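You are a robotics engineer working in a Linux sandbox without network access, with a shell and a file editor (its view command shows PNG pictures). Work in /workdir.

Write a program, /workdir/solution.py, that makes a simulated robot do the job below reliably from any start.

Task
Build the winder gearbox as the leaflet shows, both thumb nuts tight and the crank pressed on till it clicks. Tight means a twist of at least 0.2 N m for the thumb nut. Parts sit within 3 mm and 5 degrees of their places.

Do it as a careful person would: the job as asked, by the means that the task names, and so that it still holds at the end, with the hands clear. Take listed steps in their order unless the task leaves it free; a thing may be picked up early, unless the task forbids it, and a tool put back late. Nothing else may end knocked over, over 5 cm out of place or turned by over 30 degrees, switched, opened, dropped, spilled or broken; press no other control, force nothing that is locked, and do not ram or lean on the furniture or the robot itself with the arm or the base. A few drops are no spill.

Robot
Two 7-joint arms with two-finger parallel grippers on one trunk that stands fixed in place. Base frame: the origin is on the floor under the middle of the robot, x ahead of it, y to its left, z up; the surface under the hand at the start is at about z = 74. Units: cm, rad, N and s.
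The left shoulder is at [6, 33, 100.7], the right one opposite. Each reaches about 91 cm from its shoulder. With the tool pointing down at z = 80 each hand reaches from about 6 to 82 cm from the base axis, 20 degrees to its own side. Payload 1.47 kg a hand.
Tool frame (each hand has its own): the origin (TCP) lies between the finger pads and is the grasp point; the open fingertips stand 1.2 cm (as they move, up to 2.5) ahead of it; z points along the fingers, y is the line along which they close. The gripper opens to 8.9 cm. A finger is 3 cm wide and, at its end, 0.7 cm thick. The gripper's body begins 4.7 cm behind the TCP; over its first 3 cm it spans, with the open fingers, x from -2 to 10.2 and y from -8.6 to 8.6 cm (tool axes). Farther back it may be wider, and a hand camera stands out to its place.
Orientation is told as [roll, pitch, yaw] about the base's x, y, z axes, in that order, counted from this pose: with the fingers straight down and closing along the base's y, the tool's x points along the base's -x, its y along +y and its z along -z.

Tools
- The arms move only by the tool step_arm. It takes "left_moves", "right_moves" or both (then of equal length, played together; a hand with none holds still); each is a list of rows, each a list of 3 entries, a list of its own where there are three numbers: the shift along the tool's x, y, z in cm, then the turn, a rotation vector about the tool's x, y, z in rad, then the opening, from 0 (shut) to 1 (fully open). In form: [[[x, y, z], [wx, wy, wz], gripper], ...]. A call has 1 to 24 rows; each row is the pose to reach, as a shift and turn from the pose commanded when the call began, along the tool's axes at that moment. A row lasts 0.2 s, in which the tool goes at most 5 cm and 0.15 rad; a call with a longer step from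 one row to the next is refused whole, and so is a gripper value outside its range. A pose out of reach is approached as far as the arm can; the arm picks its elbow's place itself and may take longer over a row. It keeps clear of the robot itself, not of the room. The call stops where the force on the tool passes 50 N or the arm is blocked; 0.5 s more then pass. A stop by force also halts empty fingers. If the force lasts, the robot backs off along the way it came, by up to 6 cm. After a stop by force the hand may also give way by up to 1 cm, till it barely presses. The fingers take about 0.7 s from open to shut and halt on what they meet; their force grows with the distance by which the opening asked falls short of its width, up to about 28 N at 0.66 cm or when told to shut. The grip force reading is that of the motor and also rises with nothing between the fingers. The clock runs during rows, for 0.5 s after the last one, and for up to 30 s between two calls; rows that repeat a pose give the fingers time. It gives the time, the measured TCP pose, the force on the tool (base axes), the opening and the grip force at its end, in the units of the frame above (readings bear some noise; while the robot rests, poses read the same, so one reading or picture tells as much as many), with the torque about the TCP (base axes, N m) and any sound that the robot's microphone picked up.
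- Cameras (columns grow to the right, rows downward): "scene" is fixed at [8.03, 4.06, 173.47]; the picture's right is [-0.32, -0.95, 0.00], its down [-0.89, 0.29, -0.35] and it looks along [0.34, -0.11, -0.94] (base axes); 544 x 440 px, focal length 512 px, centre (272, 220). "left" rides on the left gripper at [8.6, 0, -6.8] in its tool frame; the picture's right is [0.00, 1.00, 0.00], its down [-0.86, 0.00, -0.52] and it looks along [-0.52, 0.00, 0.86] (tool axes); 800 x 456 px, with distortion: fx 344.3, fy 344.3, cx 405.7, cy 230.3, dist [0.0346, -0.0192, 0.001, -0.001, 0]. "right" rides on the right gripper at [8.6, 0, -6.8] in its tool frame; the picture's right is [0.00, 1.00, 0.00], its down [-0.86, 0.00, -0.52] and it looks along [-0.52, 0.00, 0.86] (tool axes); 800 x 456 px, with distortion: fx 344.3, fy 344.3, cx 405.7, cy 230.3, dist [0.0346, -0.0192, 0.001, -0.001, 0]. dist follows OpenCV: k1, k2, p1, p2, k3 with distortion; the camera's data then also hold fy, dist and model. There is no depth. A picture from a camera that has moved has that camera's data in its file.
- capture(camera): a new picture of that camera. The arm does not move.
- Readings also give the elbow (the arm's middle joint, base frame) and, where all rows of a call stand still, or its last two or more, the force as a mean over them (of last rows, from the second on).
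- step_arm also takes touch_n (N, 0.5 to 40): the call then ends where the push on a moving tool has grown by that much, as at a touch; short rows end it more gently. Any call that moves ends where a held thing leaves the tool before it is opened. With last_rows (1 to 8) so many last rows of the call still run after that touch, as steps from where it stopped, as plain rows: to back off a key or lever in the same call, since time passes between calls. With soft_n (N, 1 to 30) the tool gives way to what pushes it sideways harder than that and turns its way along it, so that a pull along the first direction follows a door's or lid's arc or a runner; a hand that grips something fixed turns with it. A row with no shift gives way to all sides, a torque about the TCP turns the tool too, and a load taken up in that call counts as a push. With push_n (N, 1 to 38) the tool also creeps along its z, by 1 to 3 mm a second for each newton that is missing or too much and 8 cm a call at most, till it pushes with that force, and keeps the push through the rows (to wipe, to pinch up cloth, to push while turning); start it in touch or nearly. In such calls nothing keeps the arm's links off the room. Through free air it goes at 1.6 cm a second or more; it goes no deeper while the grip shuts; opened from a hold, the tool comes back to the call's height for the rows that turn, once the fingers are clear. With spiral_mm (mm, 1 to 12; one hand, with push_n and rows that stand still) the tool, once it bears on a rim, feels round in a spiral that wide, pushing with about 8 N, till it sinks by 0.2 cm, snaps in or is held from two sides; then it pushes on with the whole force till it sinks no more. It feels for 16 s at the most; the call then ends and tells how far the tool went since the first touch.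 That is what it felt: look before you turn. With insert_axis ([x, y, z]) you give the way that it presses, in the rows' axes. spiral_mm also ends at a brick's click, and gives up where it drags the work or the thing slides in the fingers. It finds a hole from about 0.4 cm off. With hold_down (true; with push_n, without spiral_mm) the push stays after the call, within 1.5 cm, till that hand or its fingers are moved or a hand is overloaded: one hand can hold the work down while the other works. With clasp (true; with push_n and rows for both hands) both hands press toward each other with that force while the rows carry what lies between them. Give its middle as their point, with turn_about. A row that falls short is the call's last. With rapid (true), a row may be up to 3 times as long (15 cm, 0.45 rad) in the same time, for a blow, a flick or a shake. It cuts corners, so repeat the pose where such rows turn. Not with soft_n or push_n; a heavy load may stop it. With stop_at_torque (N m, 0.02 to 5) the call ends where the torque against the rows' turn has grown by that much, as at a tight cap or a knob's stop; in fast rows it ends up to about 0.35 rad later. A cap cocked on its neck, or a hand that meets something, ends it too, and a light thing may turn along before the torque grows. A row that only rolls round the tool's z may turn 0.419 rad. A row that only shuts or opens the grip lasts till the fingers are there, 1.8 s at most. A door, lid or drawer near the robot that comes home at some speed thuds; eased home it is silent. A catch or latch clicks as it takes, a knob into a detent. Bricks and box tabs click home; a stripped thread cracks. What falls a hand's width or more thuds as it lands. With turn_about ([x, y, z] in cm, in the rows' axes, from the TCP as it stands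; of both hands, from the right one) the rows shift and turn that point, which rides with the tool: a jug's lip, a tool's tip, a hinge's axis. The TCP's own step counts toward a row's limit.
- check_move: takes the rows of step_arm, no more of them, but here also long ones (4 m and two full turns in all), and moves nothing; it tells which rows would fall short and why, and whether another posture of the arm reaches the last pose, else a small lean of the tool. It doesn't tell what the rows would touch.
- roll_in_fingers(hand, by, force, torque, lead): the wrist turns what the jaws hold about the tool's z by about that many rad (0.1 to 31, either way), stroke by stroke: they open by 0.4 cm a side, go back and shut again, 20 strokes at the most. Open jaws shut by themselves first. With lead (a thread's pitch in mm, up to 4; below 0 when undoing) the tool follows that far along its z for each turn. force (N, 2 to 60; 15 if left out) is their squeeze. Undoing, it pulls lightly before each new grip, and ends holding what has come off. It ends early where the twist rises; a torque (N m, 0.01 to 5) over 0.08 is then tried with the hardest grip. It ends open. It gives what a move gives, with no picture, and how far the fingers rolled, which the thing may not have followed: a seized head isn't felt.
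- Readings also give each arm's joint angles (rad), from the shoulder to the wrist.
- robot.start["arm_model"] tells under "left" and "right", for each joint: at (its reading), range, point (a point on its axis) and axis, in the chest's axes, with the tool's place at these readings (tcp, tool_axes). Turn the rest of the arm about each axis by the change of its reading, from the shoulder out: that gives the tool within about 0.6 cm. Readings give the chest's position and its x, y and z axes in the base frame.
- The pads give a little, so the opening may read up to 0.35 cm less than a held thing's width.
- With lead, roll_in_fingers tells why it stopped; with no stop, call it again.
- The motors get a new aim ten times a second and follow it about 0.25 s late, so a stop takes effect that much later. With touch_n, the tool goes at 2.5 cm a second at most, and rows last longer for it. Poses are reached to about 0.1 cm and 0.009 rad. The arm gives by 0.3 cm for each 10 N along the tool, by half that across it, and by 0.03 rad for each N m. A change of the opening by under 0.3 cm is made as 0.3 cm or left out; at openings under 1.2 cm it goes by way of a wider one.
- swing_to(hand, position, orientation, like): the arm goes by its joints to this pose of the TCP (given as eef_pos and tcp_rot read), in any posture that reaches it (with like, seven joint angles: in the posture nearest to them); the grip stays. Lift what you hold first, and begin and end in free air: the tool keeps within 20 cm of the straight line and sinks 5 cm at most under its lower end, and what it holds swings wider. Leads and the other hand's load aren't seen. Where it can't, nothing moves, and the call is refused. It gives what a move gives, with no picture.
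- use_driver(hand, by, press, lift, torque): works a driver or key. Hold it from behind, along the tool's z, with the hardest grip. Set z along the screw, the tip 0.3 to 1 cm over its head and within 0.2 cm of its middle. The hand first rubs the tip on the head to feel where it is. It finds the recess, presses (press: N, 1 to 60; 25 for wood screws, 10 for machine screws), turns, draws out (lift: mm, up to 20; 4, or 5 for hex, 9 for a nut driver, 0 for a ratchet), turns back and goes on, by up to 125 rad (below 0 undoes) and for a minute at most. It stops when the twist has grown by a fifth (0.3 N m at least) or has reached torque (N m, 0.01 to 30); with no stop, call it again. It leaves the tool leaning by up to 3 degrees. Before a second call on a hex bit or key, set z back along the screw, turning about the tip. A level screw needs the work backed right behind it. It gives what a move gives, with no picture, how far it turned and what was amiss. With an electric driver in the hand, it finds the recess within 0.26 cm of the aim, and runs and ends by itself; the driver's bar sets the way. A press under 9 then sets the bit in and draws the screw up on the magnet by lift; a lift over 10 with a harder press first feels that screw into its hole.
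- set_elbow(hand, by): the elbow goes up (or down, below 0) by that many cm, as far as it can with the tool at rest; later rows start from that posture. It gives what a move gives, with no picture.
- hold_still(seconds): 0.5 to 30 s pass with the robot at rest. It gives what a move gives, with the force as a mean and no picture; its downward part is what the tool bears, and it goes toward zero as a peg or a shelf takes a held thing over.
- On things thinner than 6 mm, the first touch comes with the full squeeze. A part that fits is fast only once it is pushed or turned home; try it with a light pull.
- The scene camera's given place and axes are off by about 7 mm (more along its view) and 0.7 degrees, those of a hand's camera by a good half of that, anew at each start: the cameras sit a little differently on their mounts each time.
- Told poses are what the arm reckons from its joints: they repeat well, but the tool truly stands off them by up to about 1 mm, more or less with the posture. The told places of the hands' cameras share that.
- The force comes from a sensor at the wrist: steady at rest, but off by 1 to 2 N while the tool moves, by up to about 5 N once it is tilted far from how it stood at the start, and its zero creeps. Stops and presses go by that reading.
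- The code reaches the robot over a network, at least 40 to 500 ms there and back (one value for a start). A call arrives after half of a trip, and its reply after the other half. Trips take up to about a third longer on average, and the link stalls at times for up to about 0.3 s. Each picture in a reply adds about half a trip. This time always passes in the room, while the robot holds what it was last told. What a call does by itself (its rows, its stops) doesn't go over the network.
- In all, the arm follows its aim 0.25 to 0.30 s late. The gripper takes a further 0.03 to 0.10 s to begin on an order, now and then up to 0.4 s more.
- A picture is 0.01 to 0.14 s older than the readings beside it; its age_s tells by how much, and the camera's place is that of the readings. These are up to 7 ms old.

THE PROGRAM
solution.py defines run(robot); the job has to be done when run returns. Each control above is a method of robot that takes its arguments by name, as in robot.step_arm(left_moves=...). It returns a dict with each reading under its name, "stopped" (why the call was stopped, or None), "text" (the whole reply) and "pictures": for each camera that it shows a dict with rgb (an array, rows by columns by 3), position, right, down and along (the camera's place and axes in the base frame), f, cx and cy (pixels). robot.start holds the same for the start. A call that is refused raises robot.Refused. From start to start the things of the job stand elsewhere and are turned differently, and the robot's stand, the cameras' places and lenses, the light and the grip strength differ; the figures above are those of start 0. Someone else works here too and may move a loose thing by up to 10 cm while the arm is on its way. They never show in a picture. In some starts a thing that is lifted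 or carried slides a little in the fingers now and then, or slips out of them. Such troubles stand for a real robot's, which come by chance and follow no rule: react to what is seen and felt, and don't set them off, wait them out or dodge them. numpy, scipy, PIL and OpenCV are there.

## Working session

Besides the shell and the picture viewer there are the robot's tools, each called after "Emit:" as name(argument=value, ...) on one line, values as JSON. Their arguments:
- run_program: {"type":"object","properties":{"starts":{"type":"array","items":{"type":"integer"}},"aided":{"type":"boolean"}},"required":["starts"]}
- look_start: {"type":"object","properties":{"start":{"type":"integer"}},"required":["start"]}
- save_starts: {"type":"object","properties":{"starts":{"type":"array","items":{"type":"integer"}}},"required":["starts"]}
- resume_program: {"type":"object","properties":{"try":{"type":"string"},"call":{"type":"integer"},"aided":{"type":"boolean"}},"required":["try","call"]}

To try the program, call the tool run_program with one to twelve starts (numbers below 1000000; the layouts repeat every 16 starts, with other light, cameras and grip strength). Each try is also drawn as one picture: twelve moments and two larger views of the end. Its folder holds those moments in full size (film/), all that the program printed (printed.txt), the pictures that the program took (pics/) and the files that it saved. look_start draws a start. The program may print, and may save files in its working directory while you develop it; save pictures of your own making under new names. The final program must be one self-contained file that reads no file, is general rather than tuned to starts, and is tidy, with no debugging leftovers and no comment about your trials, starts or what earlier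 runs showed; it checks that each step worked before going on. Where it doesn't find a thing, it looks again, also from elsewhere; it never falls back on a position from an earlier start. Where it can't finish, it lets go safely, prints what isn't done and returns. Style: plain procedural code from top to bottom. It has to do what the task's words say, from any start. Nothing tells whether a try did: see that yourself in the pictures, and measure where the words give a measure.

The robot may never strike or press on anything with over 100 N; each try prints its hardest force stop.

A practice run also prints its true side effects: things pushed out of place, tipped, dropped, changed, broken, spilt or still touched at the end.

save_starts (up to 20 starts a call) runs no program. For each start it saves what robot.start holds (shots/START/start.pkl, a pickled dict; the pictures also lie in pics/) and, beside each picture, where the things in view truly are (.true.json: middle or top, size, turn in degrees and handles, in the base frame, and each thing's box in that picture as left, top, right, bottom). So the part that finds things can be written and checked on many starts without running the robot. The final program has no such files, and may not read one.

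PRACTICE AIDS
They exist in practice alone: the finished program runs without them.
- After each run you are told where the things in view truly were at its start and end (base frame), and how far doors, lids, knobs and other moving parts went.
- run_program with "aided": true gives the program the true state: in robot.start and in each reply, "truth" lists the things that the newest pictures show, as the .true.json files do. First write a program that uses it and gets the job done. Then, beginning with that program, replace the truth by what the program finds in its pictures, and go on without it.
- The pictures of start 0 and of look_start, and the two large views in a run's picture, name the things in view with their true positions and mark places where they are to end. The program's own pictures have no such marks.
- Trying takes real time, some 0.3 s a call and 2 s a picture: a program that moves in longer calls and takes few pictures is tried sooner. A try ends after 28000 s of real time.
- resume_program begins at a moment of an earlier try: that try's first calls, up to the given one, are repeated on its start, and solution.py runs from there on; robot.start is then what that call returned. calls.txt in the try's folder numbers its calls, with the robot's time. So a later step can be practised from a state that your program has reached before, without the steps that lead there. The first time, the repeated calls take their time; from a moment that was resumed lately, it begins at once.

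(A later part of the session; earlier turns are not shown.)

View /workdir/work/sc0.png

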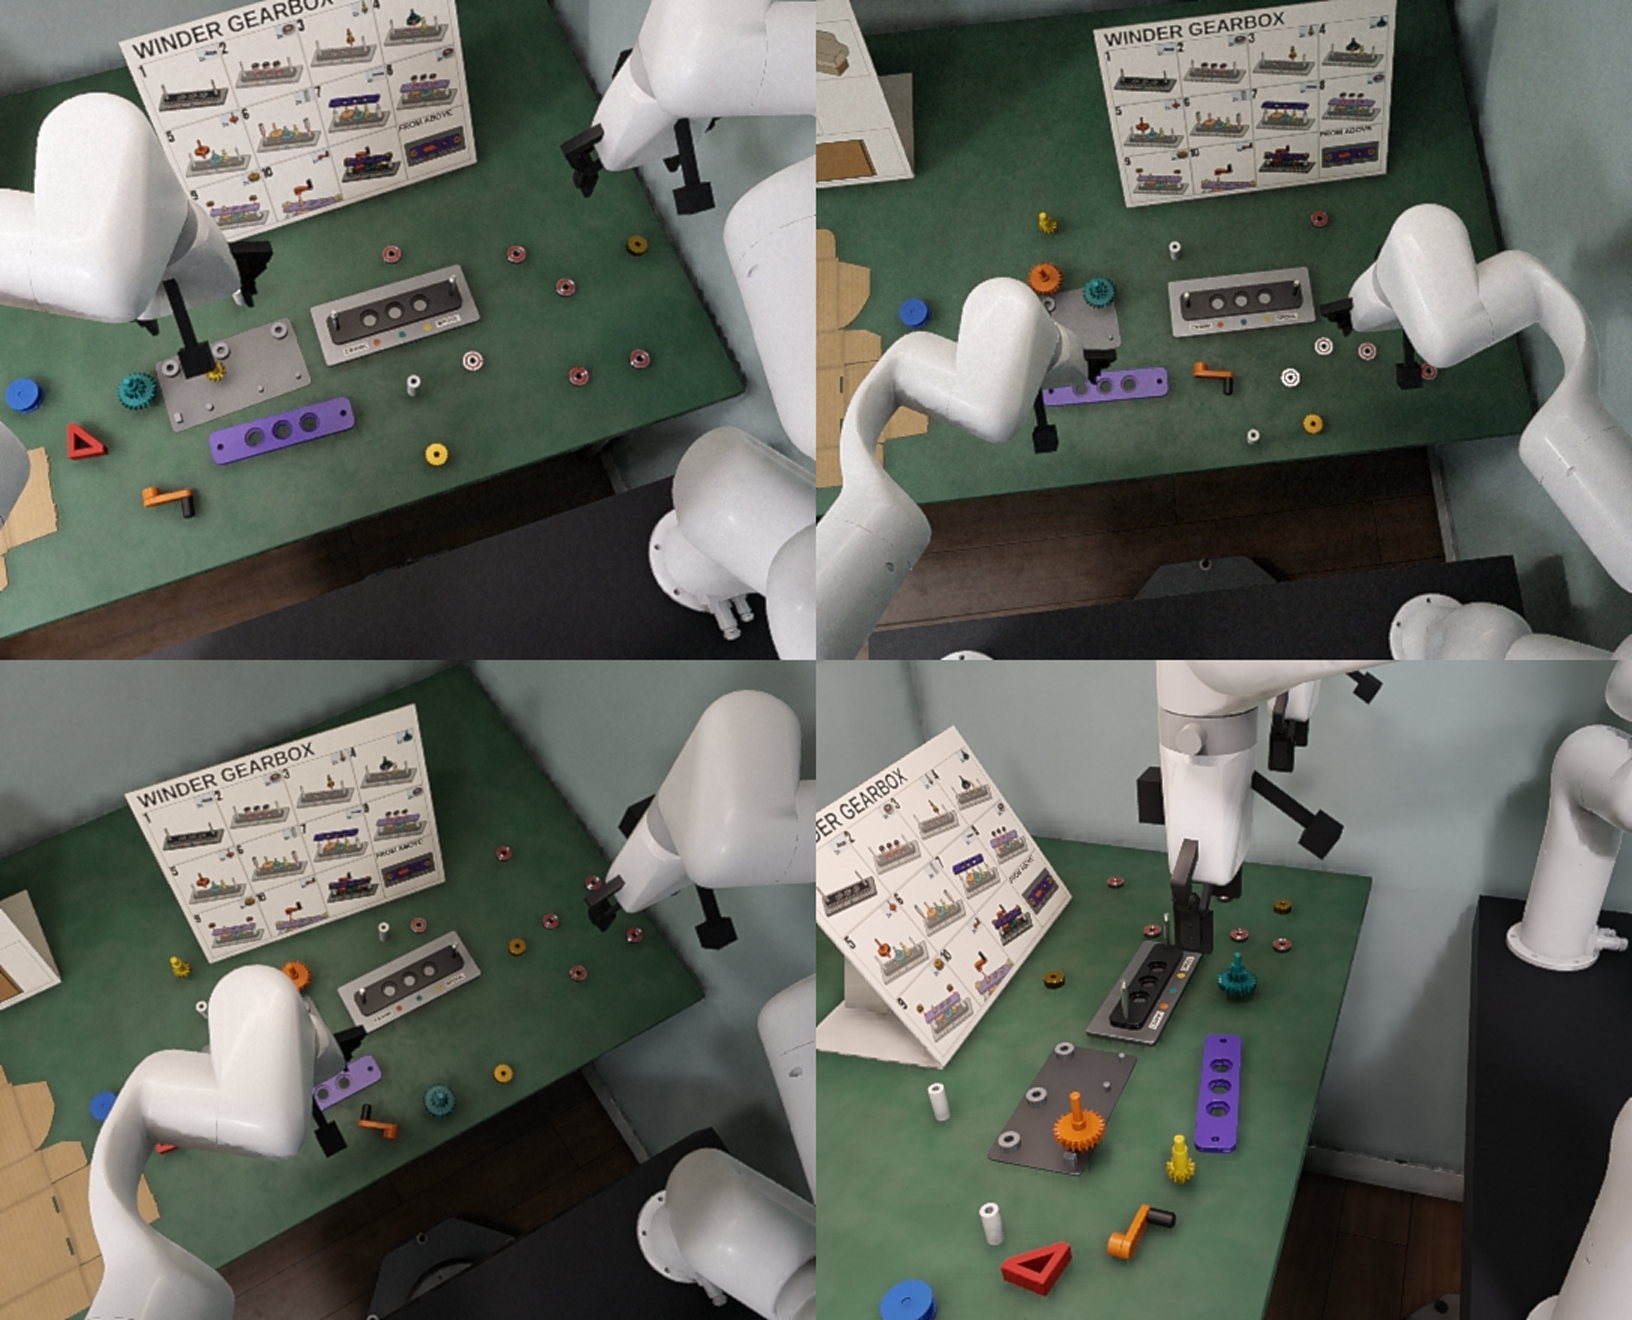

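View /workdir/work/sc1.png

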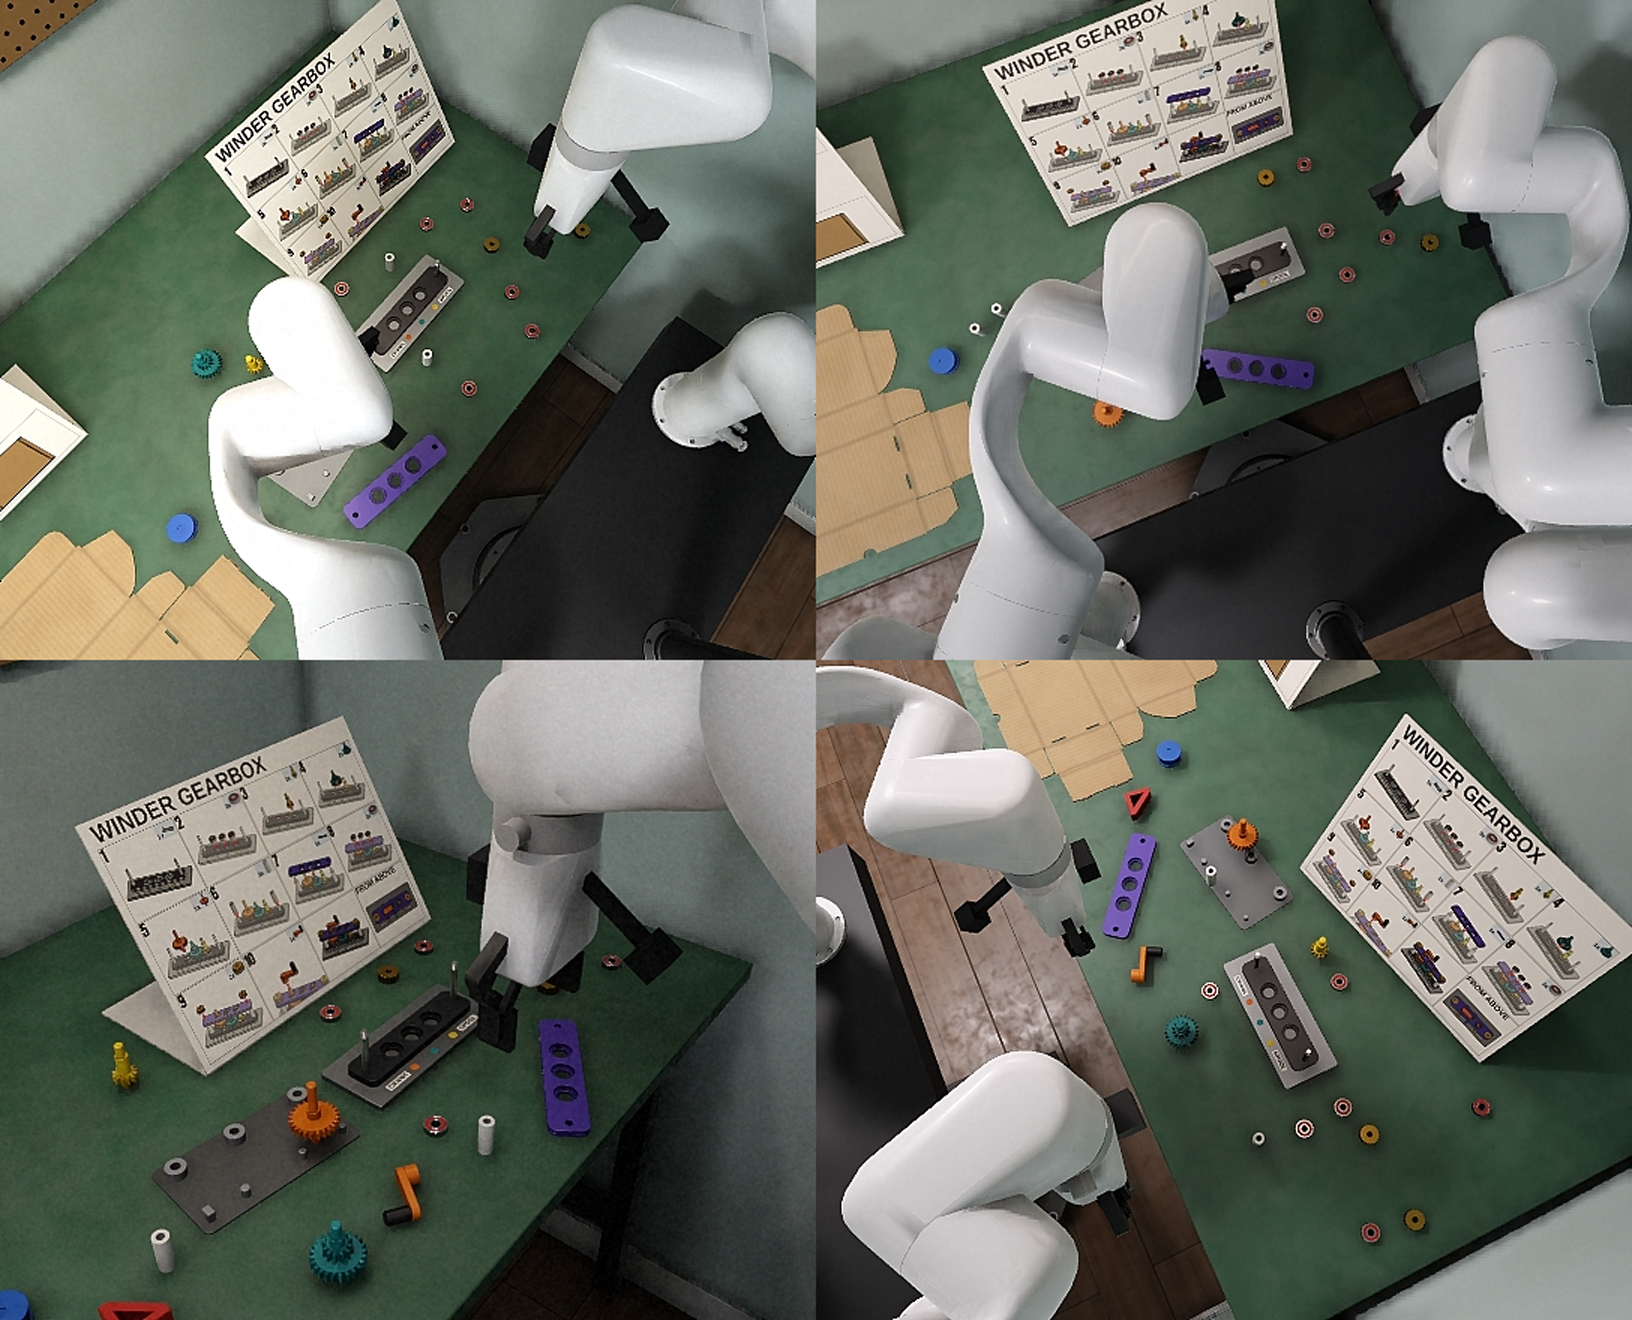

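View /workdir/work/sc2.png

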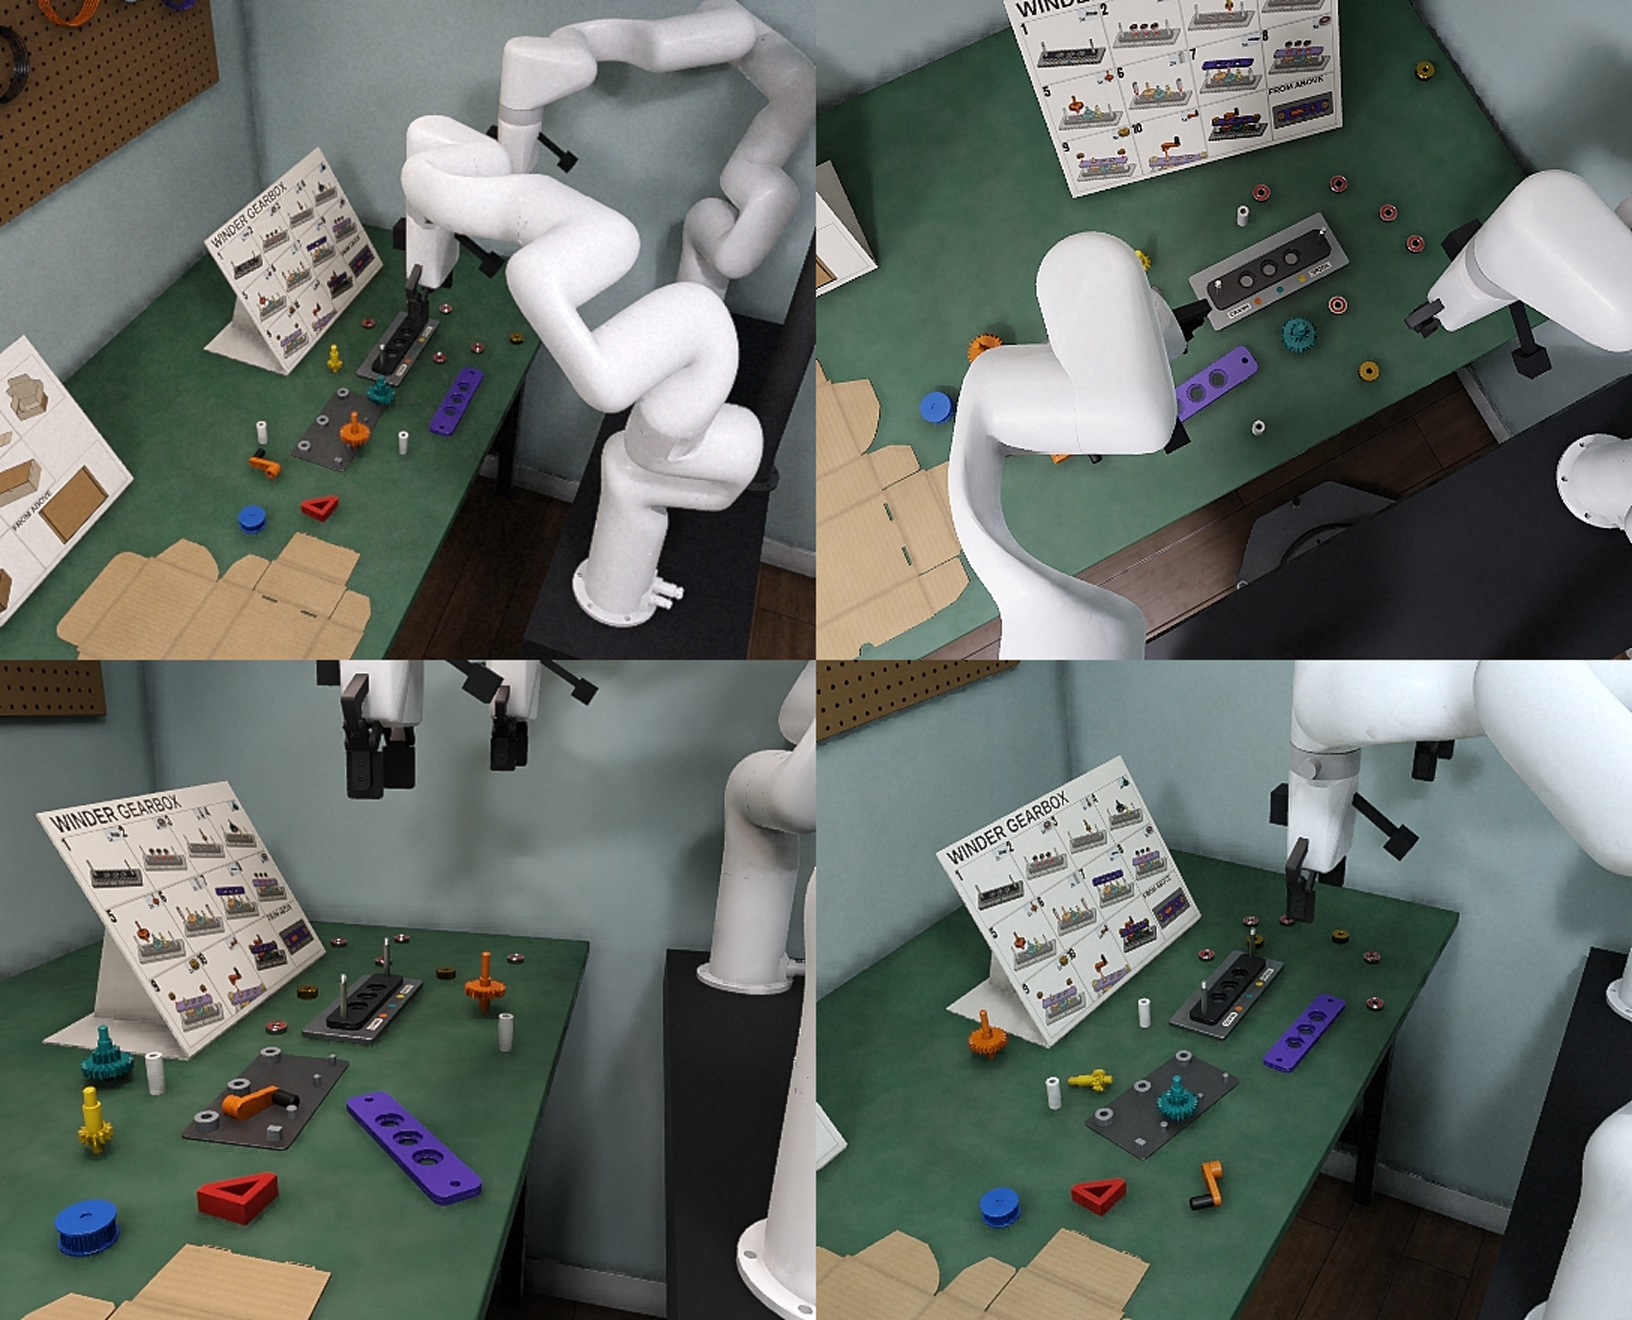

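View /workdir/work/sc3.png

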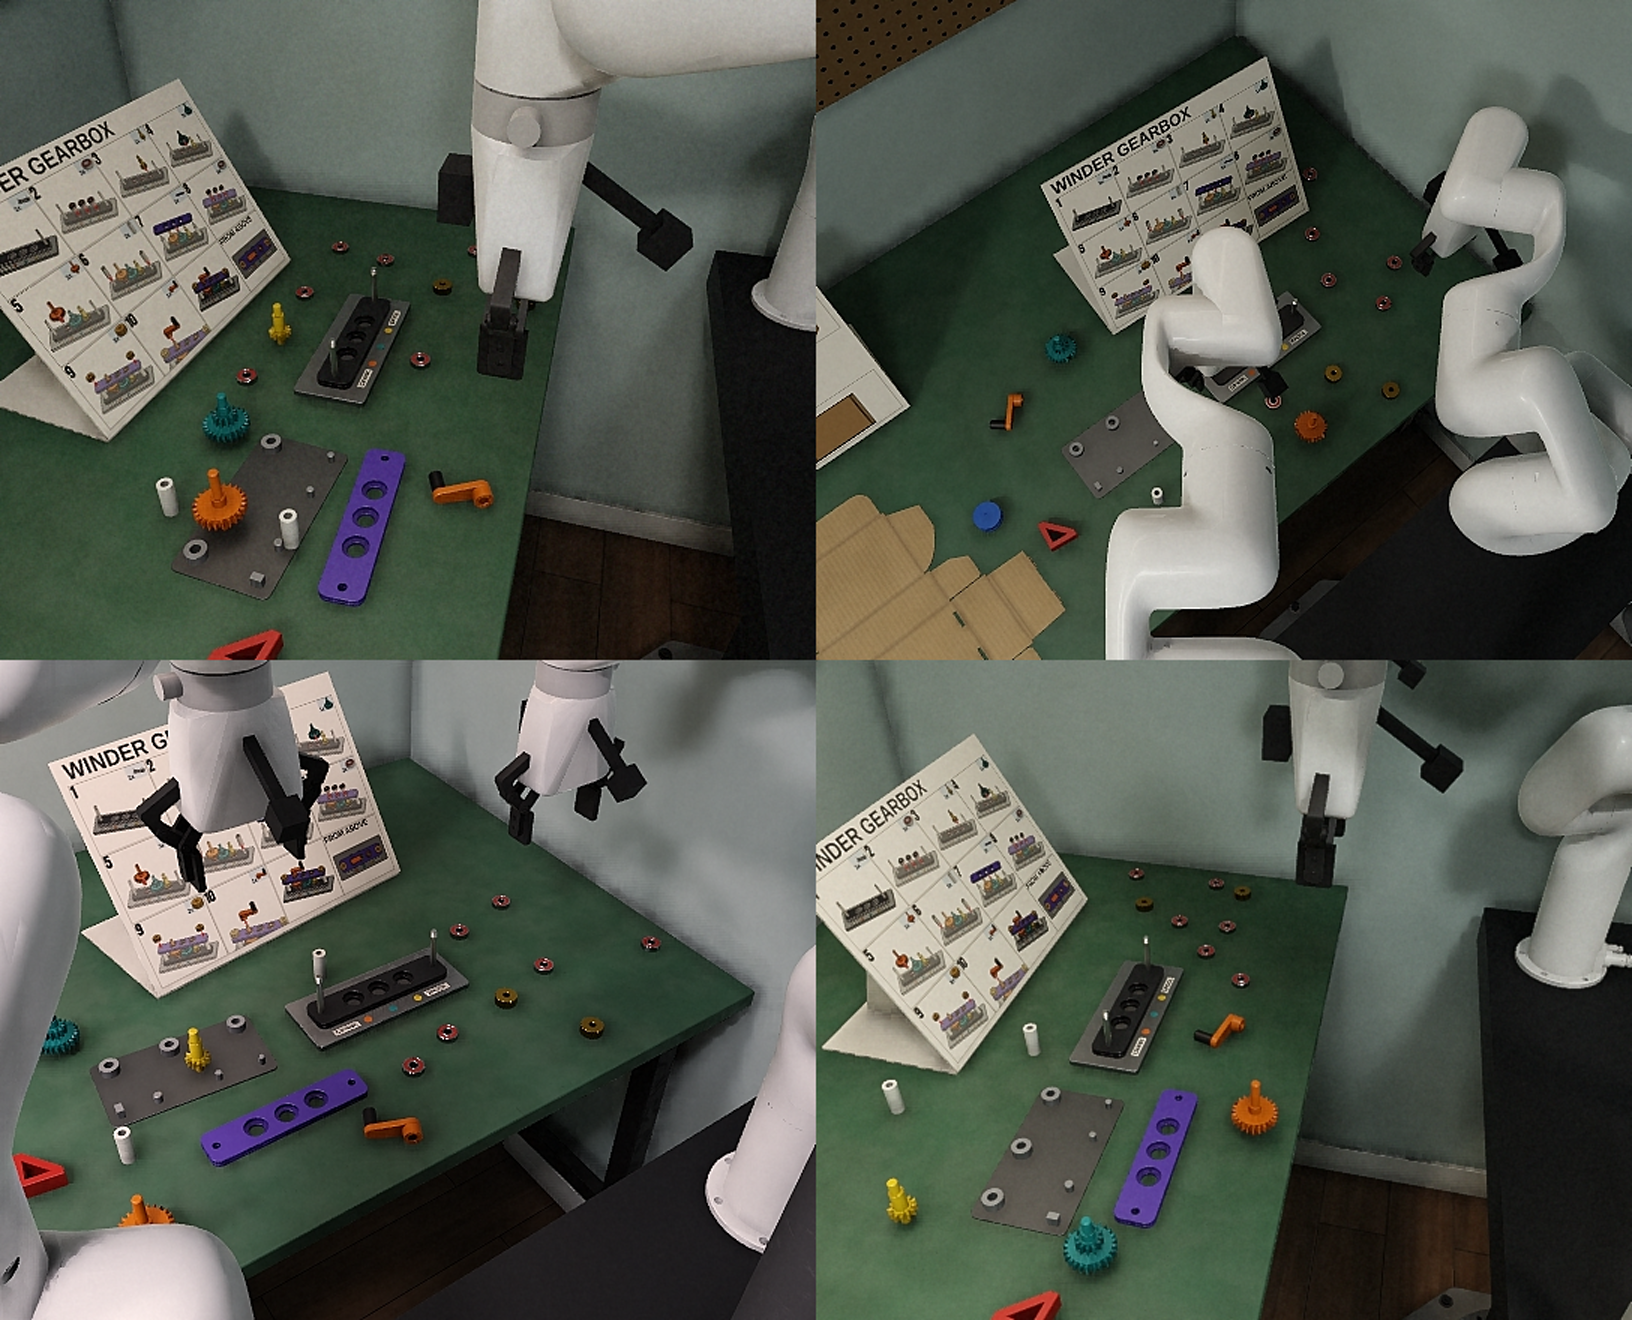

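```bash
cd /workdir; cat > work/a.py <<'E'
import json,pickle,cv2,numpy as np
for s in range(16):
    t=json.load(open(f'shots/{s}/pics/000_scene.true.json'))
    d=pickle.load(open(f'shots/{s}/start.pkl','rb'))
    print('--',s,'L',d['left_eef_pos'],d['left_tcp_rot'],'R',d['right_eef_pos'],d['right_tcp_rot'],'chest',d['chest position'], 'cam',d['pictures']['scene']['position'], d['pictures']['left']['f'])
    print('   ', '; '.join(f"{th['name'].split()[0][:5]}{th['name'].split()[-1][0]} {th['centre'][0]:.0f},{th['centre'][1]:.0f}"+(f" z{th['foot_top_z']} y{th['yaw']:.0f} t{th['tilt']}" if (th['tilt'] or th['foot_top_z'][0]!=74 or th['name'] in('bearing plate','gear holder')) else '') for th in t['things']))
E
python3 work/a.py
```

```text
-- 0 L [44.08, 14.3, 103.29] [0.0, 0.0, 0.002] R [44.53, -31.64, 104.8] [0.0, 0.0, 0.0] chest [0.0, 0.0, 100.69] cam [  8.03   4.06 173.47] 344.3
    crankg 68,23; doublg 48,29; spoolp 48,18 z[74.3, 80.4] y-5 t0; ballb 32,-28; ballb 39,-15; ballb 32,-36; ballb 45,-31; ballb 52,-26; ballb 58,-9; bearip 38,12 z[74.0, 74.9] y-92 t0; spacet 38,-6; spacet 58,13; thumbn 28,-6; thumbn 48,-43; crankc 33,28 z[73.7, 76.0] y-94 t90; gearh 47,16 z[74.0, 75.5] y-87 t0
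-- 1 L [44.28, 13.47, 99.15] [0.0, 0.0, 0.0] R [46.42, -28.08, 100.55] [0.0, 0.0, 0.0] chest [0.01, -0.01, 100.71] cam [ 17.51  -5.21 209.11] 344.3
    crankg 65,18; doublg 62,10 z[74.4, 80.5] y-85 t0; spoolp 74,17; ballb 46,-18; ballb 71,-26; ballb 52,-38; ballb 48,-30; ballb 50,-24; ballb 44,-39; bearip 48,10 z[74.0, 74.9] y-91 t0; spacet 37,-11; spacet 68,-3; thumbn 38,-20; thumbn 62,-47; crankc 47,-6 z[73.7, 76.0] y-98 t90; gearh 58,17 z[74.0, 75.5] y-85 t0
-- 2 L [46.11, 3.97, 98.06] [0.0, 0.0, 0.0] R [44.3, -38.67, 107.92] [0.0, 0.0, -0.002] chest [-0.01, 0.0, 100.7] cam [ 25.74   1.32 175.45] 344.3
    crankg 67,-1; doublg 39,-12; spoolp 78,15; ballb 72,-43; ballb 59,-54; ballb 57,-43; ballb 48,-54; ballb 47,-42; ballb 67,-23; bearip 49,3 z[74.0, 74.9] y-90 t0; spacet 68,-17; spacet 69,14; thumbn 38,-22; thumbn 55,-36; crankc 41,-2 z[73.7, 76.0] y53 t90; gearh 59,8 z[74.0, 75.5] y-90 t0
-- 3 L [43.36, 16.2, 101.68] [0.0, 0.0, 0.0] R [44.6, -25.42, 102.12] [0.0, 0.0, 0.0] chest [0.01, -0.01, 100.69] cam [ 26.71  76.15 137.43] 344.3
    crankg 56,22 z[74.3, 82.2] y23 t0; doublg 47,-10; spoolp 45,23; ballb 50,-24; ballb 63,-21; ballb 55,-34; ballb 44,-22; ballb 74,-34; ballb 61,-33; bearip 44,9 z[74.0, 74.9] y-78 t0; spacet 73,21; spacet 59,34; thumbn 72,-6; thumbn 46,-33; crankc 46,31 z[73.7, 76.0] y-92 t90; gearh 60,16 z[74.0, 75.5] y-88 t0
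-- 4 L [45.89, 5.93, 100.78] [-0.002, -0.002, 0.002] R [37.37, -27.31, 108.96] [0.0, 0.0, 0.0] chest [0.01, 0.01, 100.7] cam [ 27.2   14.66 171.97] 344.3
    crankg 62,15 z[71.4, 80.9] y140 t116; doublg 74,12; spoolp 67,7; ballb 66,-13; ballb 34,-28; ballb 37,-13; ballb 59,-41; ballb 62,-33; ballb 41,-32; bearip 36,7 z[74.0, 74.9] y-100 t0; spacet 45,-12; spacet 62,-22; thumbn 39,-50; thumbn 50,-37; crankc 68,-2 z[73.7, 76.0] y-79 t90; gearh 50,9 z[74.0, 75.5] y-84 t0
-- 5 L [38.93, 4.38, 108.91] [0.0, 0.0, 0.002] R [44.15, -30.11, 102.02] [0.0, 0.002, 0.0] chest [-0.01, 0.02, 100.7] cam [ 25.28   4.87 180.12] 344.3
    crankg 35,21; doublg 59,7 z[72.5, 81.2] y-150 t31; spoolp 36,12; ballb 62,-25; ballb 52,-38; ballb 50,-24; ballb 41,-24; ballb 37,-17; ballb 45,-33; bearip 32,-4 z[74.0, 74.9] y-119 t0; spacet 55,36; spacet 57,32; thumbn 62,-18; thumbn 41,-40; crankc 49,12 z[74.0, 76.3] y17 t90; gearbb 48,-7
-- 6 L [45.84, 6.5, 98.74] [0.0, 0.0, 0.0] R [37.98, -26.41, 108.27] [0.0, 0.0, 0.0] chest [0.01, -0.02, 100.69] cam [ 17.58  57.42 140.87] 344.3
    crankg 66,12 z[74.3, 82.2] y-142 t0; doublg 54,22; spoolp 89,18; ballb 65,-34; ballb 58,-36; ballb 77,-40; ballb 58,2; ballb 80,-5; ballb 80,-24; bearip 52,-13 z[74.0, 74.9] y125 t0; spacet 52,1; spacet 67,31; thumbn 62,-27; thumbn 79,-16; crankc 55,12 z[73.7, 76.0] y147 t90; gearbb 68,-7
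-- 7 L [45.95, 5.57, 99.32] [0.0, 0.0, 0.0] R [39.9, -23.26, 108.67] [0.0, 0.0, 0.004] chest [-0.01, 0.01, 100.68] cam [ 48.5 -33.3 177.1] 344.3
    crankg 76,17 z[74.3, 82.2] y136 t0; doublg 54,-8; spoolp 79,-6; ballb 64,-29; ballb 89,-38; ballb 60,-4; ballb 71,-29; ballb 66,-46; ballb 79,-11; bearip 56,18 z[74.0, 74.9] y-129 t0; spacet 57,-28; spacet 69,13 z[74.3, 78.3] y155 t0; thumbn 72,-47; thumbn 72,-34; crankc 53,4 z[73.7, 76.0] y63 t90; gearbb 68,-12
-- 8 L [42.52, 18.28, 108.24] [0.0, 0.0, 0.0] R [41.53, -20.42, 106.48] [0.0, 0.0, 0.0] chest [-0.0, 0.01, 100.7] cam [  3.56 122.62 186.89] 344.3
    crankg 55,21 z[74.3, 82.2] y-86 t1; doublg 55,9 z[74.3, 80.4] y-28 t0; spoolp 67,4; ballb 50,-7; ballb 62,-22; ballb 61,-40; ballb 68,-12; ballb 44,-13; ballb 55,-23; bearip 42,3 z[74.0, 74.9] y90 t0; spacet 70,26; spacet 47,19; thumbn 38,-19; thumbn 61,-29; crankc 67,31 z[73.7, 76.0] y0 t90; gearh 59,18 z[74.0, 75.5] y-90 t0
-- 9 L [43.57, 15.59, 105.7] [0.002, -0.003, -0.002] R [34.04, -19.42, 98.23] [0.0, 0.002, -0.002] chest [0.0, -0.01, 100.68] cam [ 25.42  15.09 184.37] 344.3
    crankg 61,34; doublg 43,-6; spoolp 63,9; ballb 47,-28; ballb 44,-13; ballb 53,-27; ballb 65,-12; ballb 61,-23; ballb 37,-26; bearip 42,10 z[74.0, 74.9] y96 t0; spacet 34,5; spacet 62,-7; thumbn 34,-12; thumbn 71,-44; crankc 43,29 z[73.7, 76.0] y-88 t90; gearbb 54,-7
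-- 10 L [44.76, 11.72, 104.5] [0.0, 0.0, 0.0] R [39.25, -24.5, 104.54] [0.0, -0.002, 0.002] chest [-0.02, -0.0, 100.71] cam [ 20.41  83.43 111.19] 344.3
    crankg 39,-11; doublg 73,20; spoolp 65,33; ballb 75,-34; ballb 39,-33; ballb 68,-34; ballb 62,3; ballb 59,-39; ballb 58,-26; bearip 39,24 z[74.0, 74.9] y-46 t0; spacet 66,21; spacet 34,0; thumbn 63,-10; thumbn 47,-23; crankc 54,23 z[74.0, 76.3] y-108 t90; gearh 54,19 z[74.0, 75.5] y-87 t0
-- 11 L [45.81, 6.89, 102.51] [-0.002, 0.0, 0.004] R [43.06, -31.56, 106.21] [0.0, 0.0, 0.002] chest [-0.0, -0.01, 100.69] cam [ 13.78  94.63 151.84] 344.3
    crankg 86,21; doublg 58,20 z[74.3, 80.4] y135 t0; spoolp 70,20 z[72.6, 77.6] y111 t103; ballb 64,-31; ballb 43,-14; ballb 72,-15; ballb 47,-26; ballb 66,-42; ballb 70,-28; bearip 50,-3 z[74.0, 74.9] y86 t0; spacet 73,25; spacet 71,5; thumbn 66,-22; thumbn 54,-30; crankc 49,30 z[73.7, 76.0] y132 t90; gearh 60,19 z[74.0, 75.5] y-103 t0
-- 12 L [41.3, 20.91, 101.95] [0.0, 0.0, 0.0] R [41.3, -20.87, 106.49] [0.0, 0.0, 0.0] chest [0.0, -0.0, 100.69] cam [ 37.6   66.04 132.93] 344.3
    crankg 67,24 z[74.3, 82.2] y-58 t0; doublg 72,12; spoolp 74,-6; ballb 55,-6; ballb 66,-29; ballb 53,-35; ballb 75,3; ballb 74,-30; ballb 75,-17; bearip 54,20 z[74.0, 74.9] y93 t0; spacet 60,24 z[74.3, 78.3] y-107 t0; spacet 73,24; thumbn 44,-23; thumbn 56,-24; crankc 45,14 z[73.7, 76.0] y24 t90; redb 59,36
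-- 13 L [46.25, 1.48, 102.23] [0.0, 0.0, 0.0] R [40.74, -36.23, 98.07] [0.0, 0.002, 0.002] chest [0.01, 0.01, 100.7] cam [ 10.98  33.05 212.08] 344.3
    crankg 37,-9; doublg 73,14; spoolp 42,24 z[72.6, 77.6] y-144 t103; ballb 55,-30; ballb 64,-34; ballb 50,-41; ballb 46,-34; ballb 44,-8; ballb 74,-42; bearip 38,16 z[74.0, 74.9] y-90 t0; spacet 40,0; spacet 43,16; thumbn 42,-19; thumbn 33,-24; crankc 70,27 z[73.7, 76.0] y139 t90; gearbb 54,-12
-- 14 L [46.25, 1.41, 104.76] [0.0, 0.0, 0.0] R [45.24, -35.02, 98.2] [0.0, 0.0, 0.0] chest [-0.0, 0.0, 100.7] cam [-17.17  27.5  146.53] 344.3
    crankg 35,20; doublg 67,19; spoolp 54,7 z[74.3, 80.4] y-35 t0; ballb 41,-14; ballb 62,-43; ballb 43,-20; ballb 43,-54; ballb 59,-34; ballb 47,-38; bearip 42,2 z[74.0, 74.9] y-90 t0; spacet 46,18; spacet 61,-13; thumbn 44,-30; thumbn 34,-35; crankc 35,-7 z[73.7, 76.0] y64 t90; gearbb 54,-17
-- 15 L [38.79, 5.3, 108.49] [-0.002, 0.0, 0.0] R [42.24, -32.66, 105.3] [0.0, 0.0, 0.0] chest [-0.01, 0.02, 100.71] cam [ 33.77  69.65 141.69] 344.3
    crankg 43,10; doublg 56,29; spoolp 76,29; ballb 56,-30; ballb 57,-23; ballb 60,-43; ballb 51,-18; ballb 74,-43; ballb 63,-30; bearip 53,15 z[74.0, 74.9] y-90 t0; spacet 85,15; spacet 73,2; thumbn 55,-41; thumbn 70,-34; crankc 51,-6 z[73.7, 76.0] y74 t90; gearbb 64,-7
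```

```bash
cd /workdir; cat > work/lib0.py <<'E'
import numpy as np, cv2, json, pickle
from scipy.spatial.transform import Rotation as Rot
R0=np.diag([-1.,1,-1])
class S: pass
def upd(r):
    S.last=r; return r
def pose(h):
    return np.array(S.last[h+'_eef_pos'],float), Rot.from_euler('xyz',S.last[h+'_tcp_rot']).as_matrix()@R0
def rpy(r,p,y): return Rot.from_euler('xyz',[r,p,y]).as_matrix()@R0
def goto(h,p,R,g=1.0,step=4.0,**kw):
    p=np.array(p,float)
    for it in range(4):
        p0,Ra=pose(h)
        d=Ra.T@(p-p0); w=Rot.from_matrix(Ra.T@R).as_rotvec()
        n=int(max(1,np.ceil(np.linalg.norm(d)/step),np.ceil(np.linalg.norm(w)/0.14)))
        rows=[[list(d*k/n),list(w*k/n),g] for k in range(1,min(n,24)+1)]
        r=upd(S.robot.step_arm(**{h+'_moves':rows},**kw))
        if n<=24: break
    return r
def snap(cam,name):
    r=S.robot.capture(camera=cam)
    pic=r['pictures'][cam]
    pickle.dump({'pic':pic,'last':{k:v for k,v in S.last.items() if k!='pictures'},'truth':r.get('truth')},open(name+'.pkl','wb'))
    cv2.imwrite(name+'.png',pic['rgb'][:,:,::-1])
    return pic
E
cat work/lib0.py > solution.py; cat >> solution.py <<'E'
def run(robot):
    S.robot=robot; S.last=robot.start
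    print(robot.start.get('truth'))
    r=goto('left',[40,30,103],rpy(0,0,0))
    print(r['text']); print(r.keys()); print(r['pictures'].keys())
    for i,(p,pit) in enumerate([([56,-16,101],-0.3),([60,-22,99],-0.3),([60,-10,99],-0.3),([57,-22,91],-0.3),([57,-10,91],-0.3)]):
        r=goto('right',p,rpy(0,pit,0))
        print(r['right_eef_pos'],r['right_tcp_rot'],r['stopped'])
        snap('right',f'leaf{i}')
    snap('scene','sc')
E
python3 - <<'E'
import json,numpy as np
c=json.load(open('/workdir/start0/pics/000_right.json'))
for uv in [(447,291),(762,282)]:
    d=np.array(c['along'])+np.array(c['right'])*(uv[0]-c['cx'])/c['f']+np.array(c['down'])*(uv[1]-c['cy'])/c['f']
    print(np.array(c['position'])+d*(74-c['position'][2])/d[2])
E
```

```text
[ 68.5370468  -25.73488947  74.        ]
[66.87971531 18.2781999  74.        ]
```

```bash
cd /workdir; cat work/lib0.py > solution.py; cat >> solution.py <<'E'
def run(robot):
    S.robot=robot; S.last=robot.start
    print(robot.start.get('truth'))
    r=goto('left',[40,40,103],rpy(0,0,0))
    print(r['text']); print(r.keys()); print(r['pictures'].keys())
    for i,(p,pit) in enumerate([([60,-4,101],-0.3),([68,-15,101],-0.3),([68,-4,101],-0.3),([68,6,101],-0.3),([62,6,93],-0.3),([62,-4,93],-0.3),([62,-15,93],-0.3)]):
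        r=goto('right',p,rpy(0,pit,0))
        print(r['right_eef_pos'],r['right_tcp_rot'],r['stopped'])
        snap('right',f'leaf{i}')
    snap('scene','sc')
E
```

```text
(no output)
```

Emit:
run_program(starts=[0], aided=true)

```text
start 0: the program ran to its end; ended at 16 s after 16 calls; force stops 0; side effects: none; picture: runs/002_start0/film.png
truly, at the start (base frame, cm): crank gear middle [67.8, 23.0, 77.9], turned 9.0 degrees; double gear middle [48.2, 28.7, 77.0], turned 162.0 degrees; spool pinion middle [47.5, 18.3, 77.3], turned -5.0 degrees; ball bearing middle [32.3, -27.7, 74.4], turned 153.0 degrees; ball bearing middle [38.7, -14.9, 74.4], turned 76.0 degrees; ball bearing middle [32.0, -36.5, 74.4], turned 152.0 degrees; ball bearing middle [45.0, -31.0, 74.4], turned 55.0 degrees; ball bearing middle [52.0, -26.3, 74.4], turned -136.0 degrees; ball bearing middle [57.5, -9.4, 74.4], turned -51.0 degrees; bearing plate middle [37.5, 11.9, 74.4], turned -92.0 degrees; spacer tube middle [37.5, -6.1, 76.0], turned 173.0 degrees; spacer tube middle [57.5, 12.7, 76.0], turned 134.0 degrees; thumb nut middle [28.1, -6.1, 74.6], turned -164.0 degrees; thumb nut middle [47.9, -43.2, 74.6], turned -137.0 degrees; crank middle [32.7, 27.9, 74.9], turned -94.0 degrees; gear holder middle [47.3, 16.4, 74.7], turned -87.0 degrees
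truly, at the end (base frame, cm): crank gear middle [67.8, 23.0, 77.9], turned 9.0 degrees; double gear middle [48.2, 28.7, 77.0], turned 162.0 degrees; spool pinion middle [47.5, 18.3, 77.3], turned -5.0 degrees; ball bearing middle [32.3, -27.7, 74.4], turned 153.0 degrees; ball bearing middle [38.7, -14.9, 74.4], turned 76.0 degrees; ball bearing middle [32.0, -36.5, 74.4], turned 152.0 degrees; ball bearing middle [45.0, -31.0, 74.4], turned 55.0 degrees; ball bearing middle [52.0, -26.3, 74.4], turned -136.0 degrees; ball bearing middle [57.5, -9.4, 74.4], turned -51.0 degrees; bearing plate middle [37.5, 11.9, 74.4], turned -92.0 degrees; spacer tube middle [37.5, -6.1, 76.0], turned 173.0 degrees; spacer tube middle [57.5, 12.7, 76.0], turned 134.0 degrees; thumb nut middle [47.9, -43.2, 74.6], turned -137.0 degrees; crank middle [32.7, 27.9, 74.9], turned -94.0 degrees; gearbox leaflet middle [77.1, -4.8, 87.3], turned -87.0 degrees; gearbox base middle [48.5, -7.0, 77.8], turned -90.0 degrees
[74.0, 74.8]}, {'name': 'bearing plate', 'centre': [37.5, 11.9, 74.4], 'size': [18.8, 4.4, 0.9], 'yaw': -92.0, 'tilt': 0, 'foot_top_z': [74.0, 74.9]}, {'name': 'spacer tube', 'centre': [37.5, -6.1, 76.0], 'size': [1.6, 1.6, 4.0], 'yaw': 173.0, 'tilt': 0, 'foot_top_z': [74.0, 78.0]}, {'name': 'spacer tube', 'centre': [57.5, 12.7, 76.0], 'size': [1.6, 1.6, 4.0], 'yaw': 134.0, 'tilt': 0, 'foot_top_z': [74.0, 78.0]}, {'name': 'thumb nut', 'centre': [28.1, -6.1, 74.6], 'size': [2.7, 2.7, 1.2], 'yaw': -164.0, 'tilt': 0, 'foot_top_z': [74.0, 75.2]}, {'name': 'thumb nut', 'centre': [47.9, -43.2, 74.6], 'size': [2.7, 2.7, 1.2], 'yaw': -137.0, 'tilt': 0, 'foot_top_z': [74.0, 75.2]}, {'name': 'crank', 'centre': [32.7, 27.9, 74.9], 'size': [6.0, 2.0, 4.6], 'yaw': -94.0, 'tilt': 90, 'foot_top_z':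 [73.7, 76.0]}, {'name': 'gear holder', 'centre': [47.3, 16.4, 74.7], 'size': [19.2, 10.5, 1.5], 'yaw': -87.0, 'tilt': 0, 'foot_top_z': [74.0, 75.5]}]
time: 2.1
left_eef_pos: [39.95, 40.06, 102.97]
left_tcp_rot: [-0.002, 0.0, 0.0]
left_wrist_force: [0.2, 0.0, -0.1]
left_moment: [0.01, 0.02, 0.0]
left_grip_width: 8.87
left_gripper_force: 0.1
left_joint angles: [0.534, -0.56, -0.588, 2.281, -0.304, 1.353, -3.053]
left_elbow: [-2.7, 41.61, 127.8]
right_eef_pos: [44.53, -31.67, 104.79]
right_tcp_rot: [0.0, 0.002, 0.0]
right_wrist_force: [0.0, -0.2, -0.3]
right_moment: [0.02, 0.0, 0.0]
right_grip_width: 8.87
right_gripper_force: 0.1
right_joint angles: [-0.942, -0.487, 0.787, 2.115, 0.344, 1.395, 2.861]
right_elbow: [2.9, -22.39, 128.29]
left joints allow a turn about the tool's z of: [1.047, -6.283]
chest position: [0.0, 0.0, 100.69]
chest axes: [[1.0, 0.0, 0.0], [0.0, 1.0, 0.0], [0.0, 0.0, 1.0]]
dict_keys(['stopped', 'text', 'time', 'left_eef_pos', 'left_tcp_rot', 'left_wrist_force', 'left_moment', 'left_grip_width', 'left_gripper_force', 'left_joint angles', 'left_elbow', 'right_eef_pos', 'right_tcp_rot', 'right_wrist_force', 'right_moment', 'right_grip_width', 'right_gripper_force', 'right_joint angles', 'right_elbow', "left joints allow a turn about the tool's z of", 'chest position', 'chest axes', 'truth', 'pictures'])
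dict_keys([])
[60.04, -3.94, 101.08] [-0.002, -0.298, 0.002] None
[67.94, -14.91, 100.99] [0.0, -0.298, 0.002] None
[67.95, -4.44, 100.9] [0.002, -0.305, 0.0] None
[67.98, -4.39, 100.9] [0.0, -0.305, -0.002] None
[67.55, -3.79, 100.42] [0.0, -0.306, 0.007] None
[62.01, -3.95, 93.07] [0.001, -0.297, 0.002] None
[61.94, -15.06, 92.99] [0.002, -0.307, -0.004] None
```

```bash
cd /workdir; ls runs/002_start0 runs/002_start0/*/; cat runs/002_start0/calls.txt | cut -c1-300; cd runs/002_start0; python3 -c "
import cv2,numpy as np,glob
for i in range(7):
    f=glob.glob(f'**/leaf{i}.png',recursive=True)[0]
    im=cv2.imread(f)[::-1,::-1]
    cv2.imwrite(f'/workdir/work/leaf{i}.png',cv2.resize(im,None,fx=2,fy=2,interpolation=cv2.INTER_CUBIC))
"
```

```text
runs/002_start0:
calls.txt
film
film.png
leaf0.pkl
leaf0.png
leaf1.pkl
leaf1.png
leaf2.pkl
leaf2.png
leaf3.pkl
leaf3.png
leaf4.pkl
leaf4.png
leaf5.pkl
leaf5.png
leaf6.pkl
leaf6.png
pics
printed.txt
sc.pkl
sc.png
solution.py

runs/002_start0/film/:
00_0s.png
01_0s.png
02_7s.png
03_7s.png
04_7s.png
05_12s.png
06_12s.png
07_16s.png
08_16s.png
09_16s.png
10_16s.png
11_16s.png

runs/002_start0/pics/:
000_left.json
000_left.png
000_right.json
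000_right.png
000_scene.json
000_scene.png
003_right.json
003_right.png
006_right.json
006_right.png
008_right.json
008_right.png
010_right.json
010_right.png
013_right.json
013_right.png
015_right.json
015_right.png
017_right.json
017_right.png
018_scene.json
018_scene.png
1 2.1 s step_arm
2 4.4 s step_arm
3 4.6 s capture
4 7.0 s step_arm
5 7.2 s capture
6 8.9 s step_arm
7 9.1 s capture
8 10.9 s step_arm
9 11.0 s capture
10 12.1 s step_arm
11 12.2 s capture
12 13.8 s step_arm
13 14.0 s capture
14 15.5 s step_arm
15 15.7 s capture
16 16.0 s capture
```

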